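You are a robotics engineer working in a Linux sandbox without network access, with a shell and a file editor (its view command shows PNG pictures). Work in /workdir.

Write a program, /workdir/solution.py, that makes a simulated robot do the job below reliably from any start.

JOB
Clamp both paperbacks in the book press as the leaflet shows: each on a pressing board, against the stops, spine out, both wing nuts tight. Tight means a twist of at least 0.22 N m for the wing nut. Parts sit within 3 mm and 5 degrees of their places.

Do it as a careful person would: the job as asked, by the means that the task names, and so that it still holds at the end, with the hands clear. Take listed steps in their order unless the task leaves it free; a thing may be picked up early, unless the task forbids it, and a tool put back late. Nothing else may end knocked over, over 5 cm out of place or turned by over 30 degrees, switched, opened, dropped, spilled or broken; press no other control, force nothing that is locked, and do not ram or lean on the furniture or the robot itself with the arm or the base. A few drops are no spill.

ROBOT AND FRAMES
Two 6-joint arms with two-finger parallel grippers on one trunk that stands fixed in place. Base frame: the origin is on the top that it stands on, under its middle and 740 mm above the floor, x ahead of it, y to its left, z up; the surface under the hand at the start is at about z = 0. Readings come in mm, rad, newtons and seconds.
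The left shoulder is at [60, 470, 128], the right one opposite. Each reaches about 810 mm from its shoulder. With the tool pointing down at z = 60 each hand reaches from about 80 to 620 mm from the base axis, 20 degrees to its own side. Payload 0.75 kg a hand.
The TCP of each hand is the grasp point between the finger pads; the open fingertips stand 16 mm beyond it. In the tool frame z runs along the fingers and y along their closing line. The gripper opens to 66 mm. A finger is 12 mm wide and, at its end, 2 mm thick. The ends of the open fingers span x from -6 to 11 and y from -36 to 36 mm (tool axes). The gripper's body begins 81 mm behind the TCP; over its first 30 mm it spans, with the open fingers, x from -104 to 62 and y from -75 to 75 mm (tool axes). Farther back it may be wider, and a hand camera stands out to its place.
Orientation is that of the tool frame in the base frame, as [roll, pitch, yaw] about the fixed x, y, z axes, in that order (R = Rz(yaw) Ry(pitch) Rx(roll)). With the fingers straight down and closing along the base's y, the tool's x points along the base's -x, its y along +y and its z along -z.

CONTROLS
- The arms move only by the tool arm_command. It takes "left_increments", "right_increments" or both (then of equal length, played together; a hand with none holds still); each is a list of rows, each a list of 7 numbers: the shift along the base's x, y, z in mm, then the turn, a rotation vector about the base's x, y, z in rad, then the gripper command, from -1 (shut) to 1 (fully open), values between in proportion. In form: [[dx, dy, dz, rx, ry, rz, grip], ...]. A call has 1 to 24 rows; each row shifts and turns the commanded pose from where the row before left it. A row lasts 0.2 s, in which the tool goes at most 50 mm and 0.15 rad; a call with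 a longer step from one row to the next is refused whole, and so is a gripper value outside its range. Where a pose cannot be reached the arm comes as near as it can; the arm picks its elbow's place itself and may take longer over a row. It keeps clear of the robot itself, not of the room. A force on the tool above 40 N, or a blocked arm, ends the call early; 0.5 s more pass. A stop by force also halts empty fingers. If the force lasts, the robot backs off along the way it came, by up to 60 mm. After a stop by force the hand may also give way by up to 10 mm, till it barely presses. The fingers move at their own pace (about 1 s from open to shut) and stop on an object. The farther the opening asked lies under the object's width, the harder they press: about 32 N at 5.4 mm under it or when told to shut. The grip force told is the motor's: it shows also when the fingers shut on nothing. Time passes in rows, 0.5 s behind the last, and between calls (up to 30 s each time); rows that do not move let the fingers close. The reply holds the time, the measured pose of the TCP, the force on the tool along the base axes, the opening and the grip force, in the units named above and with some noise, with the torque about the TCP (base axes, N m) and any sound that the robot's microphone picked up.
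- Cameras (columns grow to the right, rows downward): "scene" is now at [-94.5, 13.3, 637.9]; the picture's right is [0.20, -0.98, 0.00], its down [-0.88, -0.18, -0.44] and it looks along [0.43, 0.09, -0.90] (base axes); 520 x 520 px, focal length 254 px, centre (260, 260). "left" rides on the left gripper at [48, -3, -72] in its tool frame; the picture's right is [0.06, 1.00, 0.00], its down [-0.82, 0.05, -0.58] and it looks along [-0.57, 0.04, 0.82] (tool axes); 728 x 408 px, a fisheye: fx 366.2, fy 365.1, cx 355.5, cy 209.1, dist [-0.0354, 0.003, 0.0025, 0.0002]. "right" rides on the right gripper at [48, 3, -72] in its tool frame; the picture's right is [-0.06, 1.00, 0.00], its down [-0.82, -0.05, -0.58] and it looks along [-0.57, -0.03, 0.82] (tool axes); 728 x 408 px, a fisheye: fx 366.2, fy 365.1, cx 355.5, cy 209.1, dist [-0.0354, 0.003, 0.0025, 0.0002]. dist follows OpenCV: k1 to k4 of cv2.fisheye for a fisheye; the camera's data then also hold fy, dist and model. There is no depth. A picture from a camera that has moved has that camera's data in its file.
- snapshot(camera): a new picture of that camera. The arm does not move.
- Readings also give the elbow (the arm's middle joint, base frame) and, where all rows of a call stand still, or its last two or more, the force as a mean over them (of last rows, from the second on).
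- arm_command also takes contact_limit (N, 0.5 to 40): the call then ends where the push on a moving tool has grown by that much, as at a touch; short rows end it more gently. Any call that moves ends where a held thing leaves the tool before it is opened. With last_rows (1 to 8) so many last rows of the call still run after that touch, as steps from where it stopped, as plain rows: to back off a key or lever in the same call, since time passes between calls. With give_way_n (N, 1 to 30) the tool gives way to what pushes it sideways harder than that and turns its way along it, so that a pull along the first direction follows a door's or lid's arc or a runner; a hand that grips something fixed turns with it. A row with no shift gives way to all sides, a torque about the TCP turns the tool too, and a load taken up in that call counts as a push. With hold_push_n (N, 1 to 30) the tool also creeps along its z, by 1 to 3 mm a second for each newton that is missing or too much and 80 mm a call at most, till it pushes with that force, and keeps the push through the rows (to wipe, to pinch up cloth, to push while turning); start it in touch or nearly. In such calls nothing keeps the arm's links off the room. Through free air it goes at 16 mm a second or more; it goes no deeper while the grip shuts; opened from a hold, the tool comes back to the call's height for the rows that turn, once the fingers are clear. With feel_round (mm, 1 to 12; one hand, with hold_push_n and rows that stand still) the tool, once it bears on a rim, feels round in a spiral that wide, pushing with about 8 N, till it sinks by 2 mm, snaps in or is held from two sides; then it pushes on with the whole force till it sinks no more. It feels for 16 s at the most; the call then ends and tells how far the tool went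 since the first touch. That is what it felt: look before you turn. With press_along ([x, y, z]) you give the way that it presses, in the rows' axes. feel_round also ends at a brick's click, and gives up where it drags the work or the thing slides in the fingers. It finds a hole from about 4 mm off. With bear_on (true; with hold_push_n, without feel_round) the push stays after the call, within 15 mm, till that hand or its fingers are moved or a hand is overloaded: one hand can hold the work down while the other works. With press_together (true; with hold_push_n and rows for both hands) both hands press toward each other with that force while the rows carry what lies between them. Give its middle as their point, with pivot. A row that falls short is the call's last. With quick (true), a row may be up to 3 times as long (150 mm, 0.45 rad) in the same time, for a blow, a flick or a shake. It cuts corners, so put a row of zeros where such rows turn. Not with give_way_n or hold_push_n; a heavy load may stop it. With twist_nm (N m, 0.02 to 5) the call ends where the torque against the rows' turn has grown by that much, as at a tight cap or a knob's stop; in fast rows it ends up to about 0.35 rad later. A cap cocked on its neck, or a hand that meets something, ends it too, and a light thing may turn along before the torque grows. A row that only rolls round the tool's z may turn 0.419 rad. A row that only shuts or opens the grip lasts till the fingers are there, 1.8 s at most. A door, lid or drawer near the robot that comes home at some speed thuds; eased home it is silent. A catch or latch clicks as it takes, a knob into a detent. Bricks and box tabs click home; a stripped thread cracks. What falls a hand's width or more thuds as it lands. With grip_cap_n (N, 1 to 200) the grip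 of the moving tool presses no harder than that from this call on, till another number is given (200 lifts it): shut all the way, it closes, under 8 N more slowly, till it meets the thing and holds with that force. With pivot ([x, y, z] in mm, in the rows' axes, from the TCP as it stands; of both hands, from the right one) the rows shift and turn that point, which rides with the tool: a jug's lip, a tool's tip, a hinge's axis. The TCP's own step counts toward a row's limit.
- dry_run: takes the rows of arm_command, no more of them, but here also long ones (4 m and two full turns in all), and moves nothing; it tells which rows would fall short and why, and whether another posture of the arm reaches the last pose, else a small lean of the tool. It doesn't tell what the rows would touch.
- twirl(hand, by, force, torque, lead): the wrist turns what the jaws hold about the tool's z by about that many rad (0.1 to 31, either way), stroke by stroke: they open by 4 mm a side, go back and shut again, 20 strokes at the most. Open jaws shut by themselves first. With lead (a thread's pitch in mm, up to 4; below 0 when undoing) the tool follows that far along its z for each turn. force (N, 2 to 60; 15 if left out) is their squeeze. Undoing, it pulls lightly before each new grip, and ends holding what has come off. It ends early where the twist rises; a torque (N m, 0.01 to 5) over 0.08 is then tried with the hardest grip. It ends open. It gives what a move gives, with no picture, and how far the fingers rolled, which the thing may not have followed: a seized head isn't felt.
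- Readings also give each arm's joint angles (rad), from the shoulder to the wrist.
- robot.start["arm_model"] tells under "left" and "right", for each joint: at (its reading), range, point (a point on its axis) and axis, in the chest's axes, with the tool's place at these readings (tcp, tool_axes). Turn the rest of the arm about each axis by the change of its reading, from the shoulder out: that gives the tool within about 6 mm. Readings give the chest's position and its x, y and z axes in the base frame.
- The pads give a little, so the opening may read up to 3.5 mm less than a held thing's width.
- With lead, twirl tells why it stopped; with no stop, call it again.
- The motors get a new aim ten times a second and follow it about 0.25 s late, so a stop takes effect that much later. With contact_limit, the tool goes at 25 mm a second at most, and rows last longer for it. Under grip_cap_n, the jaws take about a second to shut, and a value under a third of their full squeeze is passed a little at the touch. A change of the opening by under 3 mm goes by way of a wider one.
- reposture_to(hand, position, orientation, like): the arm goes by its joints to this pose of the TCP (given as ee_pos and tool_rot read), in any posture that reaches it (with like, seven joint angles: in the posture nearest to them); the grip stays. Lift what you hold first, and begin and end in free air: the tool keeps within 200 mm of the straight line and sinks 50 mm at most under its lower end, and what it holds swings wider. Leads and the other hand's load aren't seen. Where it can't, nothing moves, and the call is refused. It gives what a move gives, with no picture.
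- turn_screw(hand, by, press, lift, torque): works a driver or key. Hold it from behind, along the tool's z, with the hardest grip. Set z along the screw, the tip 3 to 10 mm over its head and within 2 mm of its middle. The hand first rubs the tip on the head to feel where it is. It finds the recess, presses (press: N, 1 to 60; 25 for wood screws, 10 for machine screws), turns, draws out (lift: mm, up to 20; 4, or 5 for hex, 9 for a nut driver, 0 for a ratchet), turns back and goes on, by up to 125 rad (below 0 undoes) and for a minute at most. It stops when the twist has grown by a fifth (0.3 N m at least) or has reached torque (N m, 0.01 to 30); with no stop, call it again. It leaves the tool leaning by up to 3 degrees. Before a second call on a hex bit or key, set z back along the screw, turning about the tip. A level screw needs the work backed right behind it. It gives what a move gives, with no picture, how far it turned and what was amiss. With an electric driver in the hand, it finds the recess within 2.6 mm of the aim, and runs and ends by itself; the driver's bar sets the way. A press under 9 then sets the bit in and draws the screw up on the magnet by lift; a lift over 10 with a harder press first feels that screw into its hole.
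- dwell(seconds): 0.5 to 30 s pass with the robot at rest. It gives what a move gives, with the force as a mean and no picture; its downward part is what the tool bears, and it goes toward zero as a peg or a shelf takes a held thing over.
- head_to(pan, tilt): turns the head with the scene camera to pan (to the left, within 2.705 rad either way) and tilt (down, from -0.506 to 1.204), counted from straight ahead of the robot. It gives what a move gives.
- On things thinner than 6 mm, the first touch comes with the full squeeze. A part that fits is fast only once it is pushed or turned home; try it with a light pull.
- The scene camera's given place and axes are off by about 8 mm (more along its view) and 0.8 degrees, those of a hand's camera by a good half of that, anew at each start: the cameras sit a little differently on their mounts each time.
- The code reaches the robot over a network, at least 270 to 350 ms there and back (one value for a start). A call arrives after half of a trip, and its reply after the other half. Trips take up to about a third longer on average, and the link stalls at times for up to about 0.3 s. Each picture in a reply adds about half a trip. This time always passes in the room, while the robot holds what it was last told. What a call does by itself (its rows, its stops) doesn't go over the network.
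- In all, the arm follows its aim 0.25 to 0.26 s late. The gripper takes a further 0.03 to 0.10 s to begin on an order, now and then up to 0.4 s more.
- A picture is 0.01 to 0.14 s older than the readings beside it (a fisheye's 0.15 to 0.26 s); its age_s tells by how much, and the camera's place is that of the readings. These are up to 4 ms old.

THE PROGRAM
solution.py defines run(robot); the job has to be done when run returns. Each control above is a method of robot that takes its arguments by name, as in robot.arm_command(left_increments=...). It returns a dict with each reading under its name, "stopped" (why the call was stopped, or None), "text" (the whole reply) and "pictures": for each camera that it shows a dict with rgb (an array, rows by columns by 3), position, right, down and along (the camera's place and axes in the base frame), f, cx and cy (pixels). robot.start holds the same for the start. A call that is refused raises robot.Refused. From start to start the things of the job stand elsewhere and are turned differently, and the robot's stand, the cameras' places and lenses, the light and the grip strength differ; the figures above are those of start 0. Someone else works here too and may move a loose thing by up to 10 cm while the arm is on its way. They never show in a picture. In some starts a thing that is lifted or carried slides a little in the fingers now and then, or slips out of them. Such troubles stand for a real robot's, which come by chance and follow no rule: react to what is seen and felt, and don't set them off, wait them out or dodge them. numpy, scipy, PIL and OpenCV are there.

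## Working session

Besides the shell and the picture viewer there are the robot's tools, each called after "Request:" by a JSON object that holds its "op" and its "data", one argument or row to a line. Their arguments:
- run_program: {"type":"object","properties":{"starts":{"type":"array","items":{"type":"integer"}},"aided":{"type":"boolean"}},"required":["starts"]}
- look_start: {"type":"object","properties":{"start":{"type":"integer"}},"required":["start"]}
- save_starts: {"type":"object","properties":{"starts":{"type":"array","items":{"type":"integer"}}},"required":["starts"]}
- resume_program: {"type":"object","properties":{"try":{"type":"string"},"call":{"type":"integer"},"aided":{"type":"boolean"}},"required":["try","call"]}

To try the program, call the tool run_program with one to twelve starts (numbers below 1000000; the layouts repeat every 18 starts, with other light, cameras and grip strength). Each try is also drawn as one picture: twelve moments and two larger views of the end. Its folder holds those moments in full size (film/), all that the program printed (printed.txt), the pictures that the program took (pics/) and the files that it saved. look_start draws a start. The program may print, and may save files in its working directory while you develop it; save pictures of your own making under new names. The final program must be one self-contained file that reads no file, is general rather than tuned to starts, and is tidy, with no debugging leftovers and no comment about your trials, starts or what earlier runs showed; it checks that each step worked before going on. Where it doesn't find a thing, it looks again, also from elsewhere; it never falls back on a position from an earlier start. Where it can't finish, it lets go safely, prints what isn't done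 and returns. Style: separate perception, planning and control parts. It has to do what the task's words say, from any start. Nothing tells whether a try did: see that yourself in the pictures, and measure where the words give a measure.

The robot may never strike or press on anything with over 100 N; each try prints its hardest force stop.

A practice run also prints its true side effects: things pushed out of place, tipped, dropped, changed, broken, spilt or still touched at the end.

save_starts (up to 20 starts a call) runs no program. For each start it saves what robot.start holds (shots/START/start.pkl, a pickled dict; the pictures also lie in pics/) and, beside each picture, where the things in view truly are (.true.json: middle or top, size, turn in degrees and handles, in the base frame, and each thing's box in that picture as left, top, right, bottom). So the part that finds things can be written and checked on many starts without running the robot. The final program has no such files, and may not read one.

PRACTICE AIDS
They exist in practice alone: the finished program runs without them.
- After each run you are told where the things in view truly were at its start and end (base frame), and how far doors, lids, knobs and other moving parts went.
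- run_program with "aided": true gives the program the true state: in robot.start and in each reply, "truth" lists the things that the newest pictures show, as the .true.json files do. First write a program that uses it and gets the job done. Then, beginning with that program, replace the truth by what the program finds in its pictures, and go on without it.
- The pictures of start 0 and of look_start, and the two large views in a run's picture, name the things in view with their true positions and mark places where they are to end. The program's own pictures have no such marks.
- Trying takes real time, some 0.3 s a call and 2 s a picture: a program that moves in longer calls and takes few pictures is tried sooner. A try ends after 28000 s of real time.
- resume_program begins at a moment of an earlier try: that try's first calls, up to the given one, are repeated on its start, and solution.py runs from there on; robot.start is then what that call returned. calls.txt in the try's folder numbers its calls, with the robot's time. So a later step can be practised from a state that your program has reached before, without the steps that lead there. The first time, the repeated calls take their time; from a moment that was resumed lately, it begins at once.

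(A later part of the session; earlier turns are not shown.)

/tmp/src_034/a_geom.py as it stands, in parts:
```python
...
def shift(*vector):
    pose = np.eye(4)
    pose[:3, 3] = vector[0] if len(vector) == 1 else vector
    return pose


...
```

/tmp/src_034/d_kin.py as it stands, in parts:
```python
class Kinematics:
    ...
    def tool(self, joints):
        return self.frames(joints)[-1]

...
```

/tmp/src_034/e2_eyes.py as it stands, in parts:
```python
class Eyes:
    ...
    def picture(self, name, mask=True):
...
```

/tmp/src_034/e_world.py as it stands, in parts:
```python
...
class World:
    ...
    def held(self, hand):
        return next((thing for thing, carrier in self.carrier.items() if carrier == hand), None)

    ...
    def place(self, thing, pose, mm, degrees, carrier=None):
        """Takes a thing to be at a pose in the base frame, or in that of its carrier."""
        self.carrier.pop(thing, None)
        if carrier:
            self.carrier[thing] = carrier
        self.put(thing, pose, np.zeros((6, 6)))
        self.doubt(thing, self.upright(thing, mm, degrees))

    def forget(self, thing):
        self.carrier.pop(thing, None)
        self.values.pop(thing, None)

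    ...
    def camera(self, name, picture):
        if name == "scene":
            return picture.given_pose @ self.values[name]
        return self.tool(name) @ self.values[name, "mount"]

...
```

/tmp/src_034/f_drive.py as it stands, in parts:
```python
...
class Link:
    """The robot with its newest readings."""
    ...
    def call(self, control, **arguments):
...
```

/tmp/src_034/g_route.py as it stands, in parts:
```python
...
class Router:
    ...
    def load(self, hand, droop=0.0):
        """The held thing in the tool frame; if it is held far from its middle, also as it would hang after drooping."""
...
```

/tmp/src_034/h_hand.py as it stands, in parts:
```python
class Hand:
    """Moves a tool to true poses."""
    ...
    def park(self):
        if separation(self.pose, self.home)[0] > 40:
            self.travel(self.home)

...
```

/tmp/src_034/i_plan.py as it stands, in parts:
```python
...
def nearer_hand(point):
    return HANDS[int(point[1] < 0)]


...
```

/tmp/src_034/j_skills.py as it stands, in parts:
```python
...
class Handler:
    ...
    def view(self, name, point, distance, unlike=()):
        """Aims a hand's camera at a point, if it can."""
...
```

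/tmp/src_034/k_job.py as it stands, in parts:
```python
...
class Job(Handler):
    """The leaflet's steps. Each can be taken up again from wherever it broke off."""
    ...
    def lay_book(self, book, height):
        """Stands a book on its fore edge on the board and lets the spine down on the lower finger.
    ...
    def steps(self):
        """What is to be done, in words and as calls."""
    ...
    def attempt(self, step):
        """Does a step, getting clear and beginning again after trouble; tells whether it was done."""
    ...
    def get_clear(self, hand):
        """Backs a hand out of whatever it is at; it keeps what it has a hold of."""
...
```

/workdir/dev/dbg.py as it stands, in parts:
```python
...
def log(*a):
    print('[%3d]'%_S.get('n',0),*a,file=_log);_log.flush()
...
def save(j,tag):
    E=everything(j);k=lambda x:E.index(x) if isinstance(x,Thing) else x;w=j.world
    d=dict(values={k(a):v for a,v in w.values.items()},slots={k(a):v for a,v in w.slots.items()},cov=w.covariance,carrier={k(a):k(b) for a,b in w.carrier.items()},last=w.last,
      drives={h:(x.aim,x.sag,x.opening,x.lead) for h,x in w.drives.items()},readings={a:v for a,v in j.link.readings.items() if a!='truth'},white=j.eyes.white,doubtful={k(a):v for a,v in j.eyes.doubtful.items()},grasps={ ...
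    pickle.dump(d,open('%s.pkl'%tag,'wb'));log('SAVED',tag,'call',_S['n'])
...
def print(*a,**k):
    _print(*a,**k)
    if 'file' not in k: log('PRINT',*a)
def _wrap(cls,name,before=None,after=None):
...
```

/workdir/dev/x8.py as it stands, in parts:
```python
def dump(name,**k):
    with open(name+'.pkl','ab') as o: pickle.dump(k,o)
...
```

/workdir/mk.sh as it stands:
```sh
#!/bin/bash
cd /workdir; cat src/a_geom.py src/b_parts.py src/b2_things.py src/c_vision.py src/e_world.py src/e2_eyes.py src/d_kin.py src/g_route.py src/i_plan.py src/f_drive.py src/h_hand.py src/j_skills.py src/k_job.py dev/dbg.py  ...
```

View /tmp/m.png

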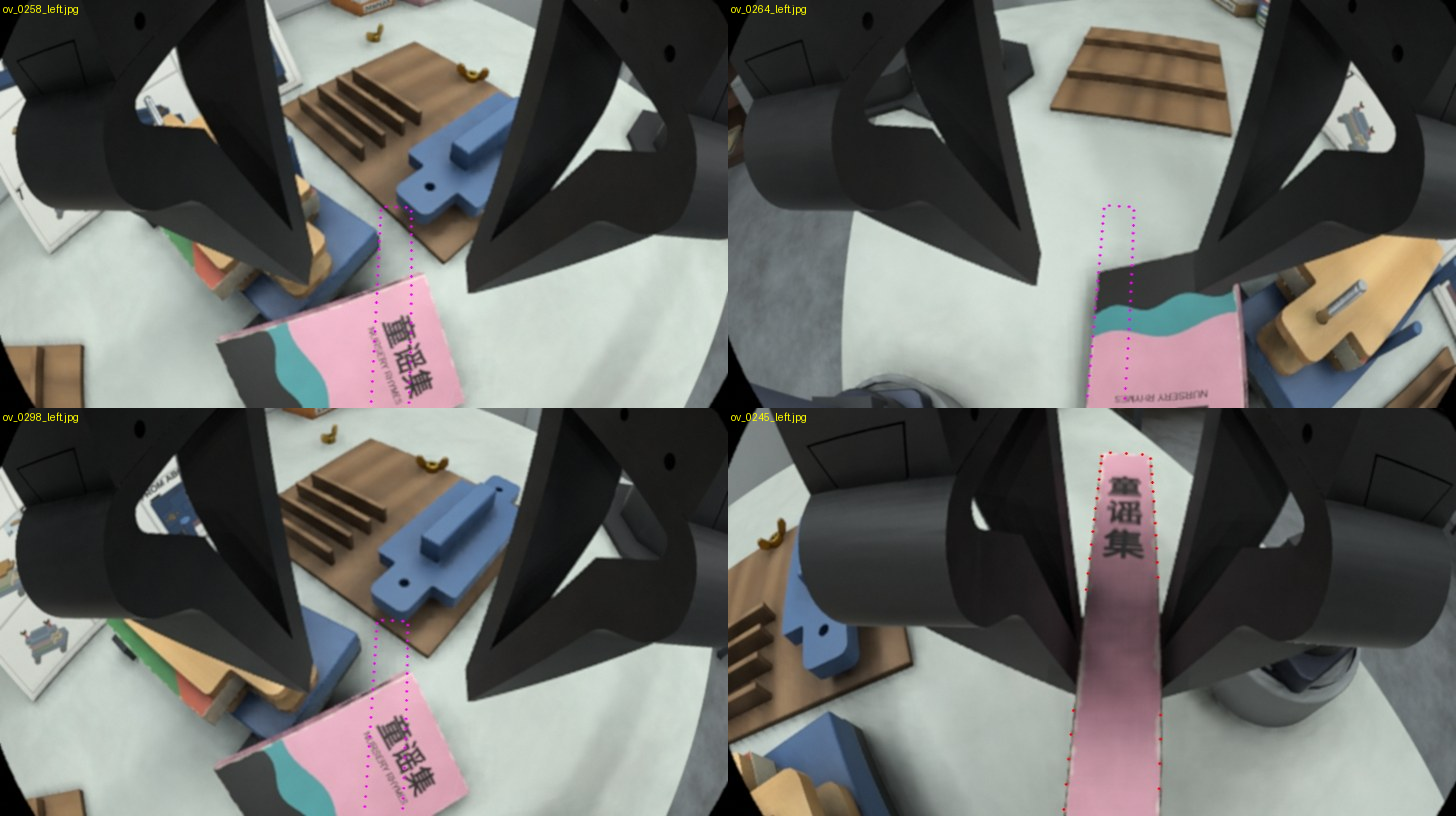

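```bash
cd /workdir && cat src/e_world.py src/g_route.py src/d_kin.py
```

```text
# ============================================================================
# Perception: one estimate of the things and of the arms' and cameras' errors
# ============================================================================

class World:
    """A Kalman filter over poses. Each error is a twist in the frame of its own pose.

    A hand's true pose is that of its joint readings plus constant offsets, moved by
    a slack that changes as the arm moves. The pose of a thing that a hand or the press
    carries is kept in the carrier's frame.
    """

    SLACK = spread(0.9, 0.22)
    PICTURE = spread(0.15, 0.12)

    def __init__(self, drives):
        self.drives, self.values, self.slots, self.covariance = drives, {}, {}, np.zeros((0, 0))
        self.carrier, self.last = {}, {}
        self.put("scene", np.eye(4), spread((8, 8, 14), 0.9))
        for hand, drive in drives.items():
            self.put((hand, "offsets"), np.zeros(6), np.diag(np.array([0.8, 1.0, 1.2, 2.2, 2.0, 3.0]) * DEG) ** 2)
            self.put((hand, "slack"), np.eye(4), self.SLACK)
            self.put((hand, "mount"), MOUNTS[hand], spread(4.5, 0.5))
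            self.last[hand] = drive.arm.tool(drive.joints)

    @property
    def things(self):
        return [key for key in self.values if isinstance(key, Thing)]

    def put(self, key, value, covariance):
        """Sets a value afresh, with no ties to the others."""
        if key not in self.slots:
            self.slots[key] = slice(len(self.covariance), len(self.covariance) + 6)
            self.covariance = np.pad(self.covariance, (0, 6))
        slot = self.slots[key]
        self.covariance[slot] = self.covariance[:, slot] = 0
        self.values[key], self.covariance[slot, slot] = value, covariance

    def doubt(self, key, covariance):
        self.covariance[self.slots[key], self.slots[key]] += covariance

    def upright(self, thing, mm, degrees):
        """A covariance along and about the base's axes at a thing's middle, in the thing's frame."""
        pose = self.pose(thing)
        return spread(mm, degrees, inverse(pose) @ shift(carry(pose, thing.shape.bounds.mean(0))))

    def catch_up(self):
        """Lets the slack of each hand fade and renew with the way that it has gone."""
        for hand, drive in self.drives.items():
            now, key = drive.arm.tool(drive.joints), (hand, "slack")
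            distance, angle = separation(now, self.last[hand])
            kept = np.exp(-distance / 120 - angle / 0.6)
            self.values[key], self.last[hand] = from_twist(kept * to_twist(self.values[key])), now
            self.covariance[self.slots[key]] *= kept
            self.covariance[:, self.slots[key]] *= kept
            self.doubt(key, (1 - kept ** 2) * self.SLACK + (distance > 0) * spread(0.25, 0.05))

    def tool(self, hand):
        self.catch_up()
        drive = self.drives[hand]
        return drive.arm.tool(drive.joints + self.values[hand, "offsets"]) @ self.values[hand, "slack"]

    def joints_for(self, hand, poses):
        """The joint readings at which the tool truly has these poses, and the reach left over."""
        joints, spare = self.drives[hand].arm.solve(np.asarray(poses) @ inverse(self.values[hand, "slack"]))
        return joints - self.values[hand, "offsets"], spare

    def pose(self, thing):
        """Where a thing, or the tool of a named hand, is in the base frame."""
        if thing in HANDS:
            return self.tool(thing)
        require(thing in self.values, f"the {thing.name} is lost from sight")
        return self.pose(self.carrier[thing]) @ self.values[thing] if thing in self.carrier else self.values[thing]

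    def held(self, hand):
        return next((thing for thing, carrier in self.carrier.items() if carrier == hand), None)

    def holder(self, thing):
        return self.carrier[thing] if self.carrier.get(thing) in HANDS else None

    def place(self, thing, pose, mm, degrees, carrier=None):
        """Takes a thing to be at a pose in the base frame, or in that of its carrier."""
        self.carrier.pop(thing, None)
        if carrier:
            self.carrier[thing] = carrier
        self.put(thing, pose, np.zeros((6, 6)))
        self.doubt(thing, self.upright(thing, mm, degrees))

    def forget(self, thing):
        self.carrier.pop(thing, None)
        self.values.pop(thing, None)

    def effect(self, key, pose):
        """How the errors move a pose whose own error has this key, as base-frame twists."""
        rates = np.zeros((6, len(self.covariance)))
        rates[:, self.slots[key]] = adjoint(pose)
        return rates

    def effects(self, thing):
        """How all errors move a thing or a named hand's tool."""
        if thing in HANDS:
            drive, rates = self.drives[thing], self.effect((thing, "slack"), self.tool(thing))
            rates[:, self.slots[thing, "offsets"]] = drive.arm.screws(drive.joints + self.values[thing, "offsets"])
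            return rates
        return self.effect(thing, self.pose(thing)) + (self.effects(self.carrier[thing]) if thing in self.carrier else 0)

    def camera(self, name, picture):
        if name == "scene":
            return picture.given_pose @ self.values[name]
        return self.tool(name) @ self.values[name, "mount"]

    def relation(self, name, picture, thing):
        """A thing's pose in a camera's frame, and how the errors move it in its own frame."""
        camera, pose = self.camera(name, picture), self.pose(thing)
        rates = self.effect(name, camera) if name == "scene" else self.effect((name, "mount"), camera) + self.effects(name)
        return inverse(camera) @ pose, adjoint(inverse(pose)) @ (self.effects(thing) - rates)

    def weigh(self, fit, relation):
        """The fit's pull on the errors, its gain, and how unlikely it is."""
        expected, rates = relation
        prior = rates @ self.covariance @ rates.T + self.PICTURE
        gain = np.linalg.inv(np.eye(6) + fit.information @ prior)
        pull = gain @ (fit.information @ to_twist(inverse(expected) @ fit.pose) + fit.gradient)
        return pull, gain @ fit.information, pull @ prior @ pull

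    def absorb(self, fit, name, picture, thing):
        """Takes in the fit of a thing, or of a named hand's fingers."""
        total = np.zeros(len(self.covariance))
        for _ in range(3):
            expected, rates = self.relation(name, picture, thing)
            pull, gain, _ = self.weigh(fit, (expected, rates))
            step = self.covariance @ rates.T @ (pull + gain @ rates @ total) - total
            total += step
            for key, value in self.values.items():
                part = step[self.slots[key]]
                self.values[key] = value + part if value.ndim == 1 else value @ from_twist(part)
        shared = self.covariance @ rates.T
        self.covariance -= shared @ gain @ shared.T
        self.covariance = (self.covariance + self.covariance.T) / 2


# ============================================================================
# Planning: room to move
# ============================================================================

def box_distance(points, boxes):
    """The least distance of the points from the boxes; below 0 if one is inside."""
    out = np.abs(points[:, None] - boxes.mean(1)) - np.ptp(boxes, axis=1) / 2
    return (np.linalg.norm(np.maximum(out, 0), axis=2) + np.minimum(out.max(2), 0)).min()


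def clearance(shape, pose, other, other_pose, enough=40.0):
    """The distance between two solids, up to what is enough."""
    least, relative = enough, inverse(other_pose) @ pose
    for one, two, seen in ((shape, other, relative), (other, shape, inverse(relative))):
        points = carry(seen, one.hull)
        points = points[((points > two.bounds[0] - enough) & (points < two.bounds[1] + enough)).all(1)]
        if len(points):
            least = min(least, box_distance(points, two.boxes))
    return least


class Router:
    """Finds free ways for an arm among the things, the robot's body and the other arm."""

    SPARE_REACH, SPARE_ANGLE = 24.0, 0.1

    def __init__(self, world):
        self.world, self.body = world, body_shape([drive.arm.shoulder for drive in world.drives.values()])
        self.forearm = limb_shape(world.drives["left"].arm.fore)

    def limbs(self, hand, joints, gap, load=()):
        """The solids of an arm at these readings; load holds shapes with their poses in the tool frame."""
        frames = self.world.drives[hand].arm.frames(joints + self.world.values[hand, "offsets"])
        tool = frames[-1] @ self.world.values[hand, "slack"]
        return [(hand_shape(round(gap)), tool), (self.forearm, frames[2])] + [(shape, tool @ pose) for shape, pose in load]

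    def load(self, hand, droop=0.0):
        """The held thing in the tool frame; if it is held far from its middle, also as it would hang after drooping."""
        thing = self.world.held(hand)
        if not thing:
            return []
        pose = self.world.values[thing]
        overhang = carry(pose, thing.shape.bounds.mean(0))[0]
        angles = {0.0, -droop * np.sign(overhang) * (abs(overhang) > 60)}
        return [(thing.shape, turn(angle * Y) @ pose) for angle in angles]

    def obstacles(self, but=(), beside=None):
        """The solids in the room; with a hand named, also the arm that works beside it."""
        world = self.world
        solids = [(thing.shape, world.pose(thing)) for thing in world.things if thing not in but and not world.holder(thing)]
        for hand, drive in world.drives.items():
            if beside not in (hand, None):
                solids += self.limbs(hand, drive.joints, drive.gap, self.load(hand))
        return solids + [(self.body, np.eye(4))]

    @staticmethod
    def room(solids, obstacles, floor=0.0):
        heights = [carry(pose, shape.hull)[:, 2].min() - floor for shape, pose in solids]
        return min(heights + [clearance(*solid, *obstacle) for solid in solids for obstacle in obstacles])

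    def allows(self, hand, joints, spare):
        within = self.world.drives[hand].arm.room(joints) > self.SPARE_ANGLE
        return (spare > self.SPARE_REACH) & within & (joints[..., 4] > 0.25) & (np.abs(joints[..., 3]) < 2.2)

    def line(self, hand, start, goal):
        """Joint readings along the straight way between two tool poses."""
        distance, angle = separation(start, goal)
        count = int(max(distance / 6, angle / 0.04)) + 2
        return self.world.joints_for(hand, [blend(start, goal, share) for share in np.linspace(0, 1, count)])[0]

    def drawn_in(self, hand, pose):
        """A tool pose moved towards the shoulder as far as the arm's reach asks."""
        inward = unit((self.world.drives[hand].arm.shoulder - carry(pose, -200 * Z)) * (1, 1, 0))
        poses = np.array([shift(drawn * inward) @ pose for drawn in range(0, 300, 4)])
        return poses[np.argmax(self.world.joints_for(hand, poses)[1] > self.SPARE_REACH)]

    def way_out(self, hand, pose, height, aside):
        """The way from a tool pose up to a height and then aside towards the arm's shoulder, as legs."""
        top = self.drawn_in(hand, shift(max(height - pose[2, 3], 0) * Z) @ pose)
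        outward = np.sign(self.world.drives[hand].arm.shoulder[1]) * Y
        return [self.line(hand, pose, top), self.line(hand, top, self.drawn_in(hand, shift(aside * outward) @ top))]

    def plain_corners(self, hand, start, end):
        """Joint readings to pass between two others: none, or the arm folded."""
        middle = (start + end) / 2
        return [[], [np.array([middle[0], -0.45, 1.75, 0, 1.75, middle[5]])]]

    def far_corners(self, hand, start, end):
        """Joint readings over the table to pass between two others, with the wrist rolled before or after."""
        side = np.sign(self.world.drives[hand].arm.shoulder[1])
        places = itertools.product((280, 420), side * np.array([-100, 120]), (240, 340))
        corners = [self.world.joints_for(hand, self.drawn_in(hand, pointing(place, Y, -Z)))[0] for place in places]
        return [[np.append(corner[:5], roll)] for corner in corners for roll in (start[5], end[5])]

    def ways(self, hand, goal, corners):
        """Ways to a tool pose as legs of joint readings: direct, over ever greater heights, and round by the shoulder."""
        arm, ways = self.world.drives[hand].arm, []
        for aside, height in itertools.product((0, 130), (0, 200, 260, 320, 380)):
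            out, back = (self.way_out(hand, pose, height, aside) for pose in (self.world.tool(hand), goal))
            for between in corners(hand, out[-1][-1], back[-1][-1]):
                marks = [out[-1][-1], *between, back[-1][-1]]
                across = [np.linspace(a, b, int(np.abs(a - b).max() / 0.03) + 2) for a, b in zip(marks, marks[1:])]
                legs = out + across + [leg[::-1] for leg in back[::-1]]
                ways.append([leg for leg in legs if np.ptp(leg, axis=0).max() > 1e-4] or legs[-1:])
        return [legs for legs in ways if all(map(arm.can_follow, legs))]

    def route(self, hand, goal, droop=0.0):
        """The first way to a tool pose that keeps the widest margin; None if all are too tight."""
        drive, obstacles, load = self.world.drives[hand], self.obstacles(beside=hand), self.load(hand, droop)

        @functools.cache
        def room_and_place(joints):
            joints = np.array(joints)
            return self.room(self.limbs(hand, joints, drive.gap, load), obstacles, 25.0), drive.arm.tool(joints)[:3, 3]

        ends = [room_and_place(tuple(joints)) for joints in (drive.joints, self.world.joints_for(hand, goal)[0])]

        def free(joints, margin):
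            room, place = room_and_place(tuple(joints))
            return room >= min([margin] + [near - 3 + margin / 160 * np.linalg.norm(place - end) for near, end in ends])

        for corners, margins in ((self.plain_corners, (25, 15)), (self.far_corners, (15,)), (self.plain_corners, (8,)), (self.far_corners, (8,))):
            for margin, legs in itertools.product(margins, self.ways(hand, goal, corners)):
                if all(free(joints, margin) for leg in legs for joints in leg[::3]):
                    return legs
        return None


class Kinematics:
    """Closed-form model of one arm, taken from the robot's own description of it.

    Its joint angles are the readings with their signs made alike for both arms.
    """

    def __init__(self, model, chest):
        self.used = [i for i, axis in enumerate(model["axis"]) if any(axis)]
        frame, axes, points = shift(chest), [], []
        for i in self.used:
            axis, point = unit(model["axis"][i]), np.array(model["point"][i])
            axes.append(frame[:3, :3] @ axis)
            points.append(carry(frame, point))
            frame = frame @ turn(-model["at"][i] * axis, point)
        tool = frame @ from_axes(*model["tool_axes"], model["tcp"])
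        self.signs = np.sign(np.sum(axes, axis=1))
        self.limits = np.sort(np.array(model["range"])[self.used] * self.signs[:, None])
        self.shoulder = points[1]
        self.upper = (points[2] - points[1]) * (1, 0, 1)
        self.fore = np.linalg.norm(points[4] - points[2])
        self.hand = np.linalg.norm(tool[:3, 3] - points[4])
        self.flange = np.round(tool[:3, :3])
        self.span, self.crook = np.linalg.norm(self.upper) + self.fore, np.arctan2(self.upper[0], self.upper[2])

    def frames(self, joints):
        """Poses of the six links, each with its origin on its joint, and of the tool."""
        frame, result = shift(self.shoulder), []
        offsets = (0 * Z, 0 * Z, self.upper, 0 * Z, self.fore * Z, 0 * Z)
        for angle, axis, offset in zip(joints, (Z, Y, Y, Z, Y, Z), offsets):
            frame = frame @ shift(offset) @ turn(angle * axis)
            result.append(frame)
        return result + [frame @ from_axes(*self.flange.T, self.hand * Z)]

    def tool(self, joints):
        return self.frames(joints)[-1]

    def links(self, joints, half_width):
        """The solids of the upper arm, the forearm and the wrist."""
        frames = self.frames(joints)
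        poses, lengths = (frames[1] @ turn(self.crook * Y), frames[2], frames[4]), (self.span - self.fore, self.fore, self.hand - 140)
        return [(limb_shape(length, half_width), pose) for length, pose in zip(lengths, poses)]

    def screws(self, joints):
        """Base-frame twists of the tool for a unit turn of each joint, as columns."""
        return np.column_stack([adjoint(frame)[:, column] for frame, column in zip(self.frames(joints), (5, 4, 4, 5, 4, 5))])

    def solve(self, poses):
        """Elbow-up joint angles for one pose or many, and the reach that is left over."""
        poses = np.asarray(poses)
        arm = poses[..., :3, 3] - self.hand * poses[..., :3, 2] - self.shoulder
        radius, length = np.hypot(arm[..., 0], arm[..., 1]), np.linalg.norm(arm, axis=-1)
        upper = np.linalg.norm(self.upper)
        bend = np.arccos(np.clip((length ** 2 - upper ** 2 - self.fore ** 2) / (2 * upper * self.fore), -1, 1))
        rise = np.arctan2(radius, arm[..., 2]) - np.arctan2(self.fore * np.sin(bend), upper + self.fore * np.cos(bend))
        heading = np.arctan2(arm[..., 1], arm[..., 0])
        forearm = Rotation.from_euler("ZY", np.stack([heading, rise + bend], -1)).as_matrix()
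        wrist = np.swapaxes(forearm, -1, -2) @ poses[..., :3, :3] @ self.flange.T
        joints = np.stack([heading, rise - self.crook, bend + self.crook,
                           np.arctan2(wrist[..., 1, 2], wrist[..., 0, 2]),
                           np.arccos(np.clip(wrist[..., 2, 2], -1, 1)),
                           np.arctan2(wrist[..., 2, 1], -wrist[..., 2, 0])], -1)
        return joints, self.span - length

    def room(self, joints):
        """The least distance of any joint from its end stops."""
        return np.minimum(joints - self.limits[:, 0], self.limits[:, 1] - joints).min(-1)

    def can_follow(self, path):
        """Whether a path of joint angles has no jump, meets no end stop and never has the elbow straight."""
        return np.abs(np.diff(path, axis=0)).max() < 0.3 and self.room(path).min() > 0 and path[:, 2].min() > self.crook + 0.1
```

```bash
cd /workdir && cat > dev/drop.py <<'EOF'
# practice only: opens the fingers somewhere in the first travel after a lift
_call2=Link.call
def _dc(self,control,**k):
    a=_S.get('drop')
    if a and control=='arm_command' and _S.get('intravel'):
        key=[x for x in k if x.endswith('_increments')][0];h=key.split('_')[0];w=_S['job'].world
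        if w.held(h) is a['thing'] and a['lifts']==0:
            rows=k[key]
            for i,r in enumerate(rows):
                a['left']-=np.linalg.norm(r[:3])
                if a['left']<0:
                    rows=[list(x) for x in rows[:i+4]]
                    for x in rows[i:]: x[6]=0.5
                    r=_call2(self,control,**{key:rows});_S['drop']=None
                    d=w.drives[h];d.opening=49.5
                    log('DROPPED',a['thing'].name,'near',w.tool(h)[:3,3]);w.forget(a['thing'])
                    return {**r,'stopped':'made to drop it'}
    return _call2(self,control,**k)
Link.call=_dc
_tr=Hand.travel
def _t2(self,goal):
    _S['intravel']=True
    try: return _tr(self,goal)
    finally: _S['intravel']=False
Hand.travel=_t2
def _tk(j,r,hand,thing,grasp):
    a=_S.get('drop')
    if a and r and a['thing'] is thing:
        a['lifts']=0 if (_S['leg'].final or a['first']) else 1
_wrap(Job,'take',after=_tk)
_wrap(Job,'first_leg',after=lambda j,r,*a:_S.__setitem__('leg',r))
def arm_drop(thing,rng,lo=40,hi=300):
    _S['drop']=dict(thing=thing,left=rng.uniform(lo,hi),first=rng.random()<0.5,lifts=1)
def seed_of(robot): return np.random.default_rng(int(abs(sum(robot.start['left_ee_pos'])+robot.start['pictures']['scene']['rgb'].sum()%1000)*10))
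EOF
cat > /tmp/x.py <<'EOF'
def run(robot):
    _S['step']=-1;_S['n']=0;_S['record']=False
    rng=seed_of(robot);j=Job(robot);st=j.steps()
    j.attempt(st[0][1]);j.attempt(st[1][1])
    for book in j.books:
        arm_drop(book,rng)
        try: j.lay_book(book,59)
        except Trouble as t: print('T',t)
        try:
            for h in j.hands.values(): j.get_clear(h)
            j.park();j.link.call('head_to',pan=0.0,tilt=1.0)
            shots=[];p=j.eyes.picture('scene');shots.append((p.name,p.data,p.clear>0,j.world.camera('scene',p)))
            tr=_S['truth'][book.name][0];print(book.name,tr['centre'],tr['yaw'],tr['tilt']);log('TRUTH',tr)
            save(j,'fallen%d'%j.books.index(book))
            c=np.array(tr['centre'],float);n=nearer_hand(c);views=[]
            j.world.place(j.rack if 0 else book,shift(c),5,5)
            for _ in range(2):
                if j.view(n,c,280,views):
                    views.append(j.world.tool(n));p=j.eyes.picture(n);shots.append((p.name,p.data,p.clear>0,j.world.camera(n,p)))
            pickle.dump(dict(shots=shots,truth=_S['truth'],white=j.eyes.white),open('shots%d.pkl'%j.books.index(book),'wb'))
            j.park()
        except Exception: print(traceback.format_exc()[-500:])
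EOF
./mk.sh dev/drop.py /tmp/x.py; python - <<'EOF'
import json,glob
f=sorted(glob.glob('/workdir/shots/0/pics/*scene*.true.json')+glob.glob('/workdir/shots/0/*scene*.true.json'))[0]
print([t for t in json.load(open(f)) if 'paperback' in t['name']] if isinstance(json.load(open(f)),list) else str(json.load(open(f)))[:1500])
EOF
```

```text
{'time_s': 0.0, 'things': [{'name': 'press base', 'centre': [178.0, 136.0, 67.0], 'size': [240.0, 140.0, 134.0], 'yaw': -178.0, 'tilt': 0, 'foot_top_z': [0.0, 134.0], 'box': [198, 213, 267, 315]}, {'name': 'pressing board', 'centre': [237.0, 388.0, 27.0], 'size': [232.0, 88.0, 9.0], 'yaw': -94.0, 'tilt': 0, 'foot_top_z': [22.0, 31.0], 'box': [113, 213, 194, 252]}, {'name': 'green paperback', 'centre': [348.0, -121.0, 61.0], 'size': [20.0, 105.0, 148.0], 'yaw': -93.0, 'tilt': 90, 'foot_top_z': [8.0, 113.0], 'box': [329, 189, 353, 256]}, {'name': 'pressing board', 'centre': [355.0, 379.0, 27.0], 'size': [232.0, 88.0, 9.0], 'yaw': -94.0, 'tilt': 0, 'foot_top_z': [22.0, 31.0], 'box': [133, 183, 209, 218]}, {'name': 'pink paperback', 'centre': [345.0, -176.0, 61.0], 'size': [17.0, 105.0, 148.0], 'yaw': -93.0, 'tilt': 90, 'foot_top_z': [8.0, 113.0], 'box': [349, 193, 374, 260]}, {'name': 'press platen', 'centre': [201.0, -199.0, 43.0], 'size': [232.0, 88.0, 42.0], 'yaw': -93.0, 'tilt': 0, 'foot_top_z': [22.0, 64.0], 'box': [318, 259, 413, 305]}, {'name': 'wing nut', 'centre': [300.0, -273.0, 20.0], 'size': [43.0, 17.0, 24.0], 'yaw': 11.0, 'tilt': 0, 'foot_top_z': [8.0, 32.0], 'box': [386, 247, 396, 262]}, {'name': 'wing nut', 'centre': [396.0, -305.0, 20.0], 'size': [43.0, 17.0, 24.0], 'yaw': -133.0, 'tilt': 0, 'foot_top_z': [8.0, 32.0], 'box': [396, 221, 409, 233]}, {'name': 'press parts holder', 'centre': [289.0, -204.0, 15.0], 'size': [240.0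, 280.0, 30.0], 'yaw': -93.0, 'tilt': 
```

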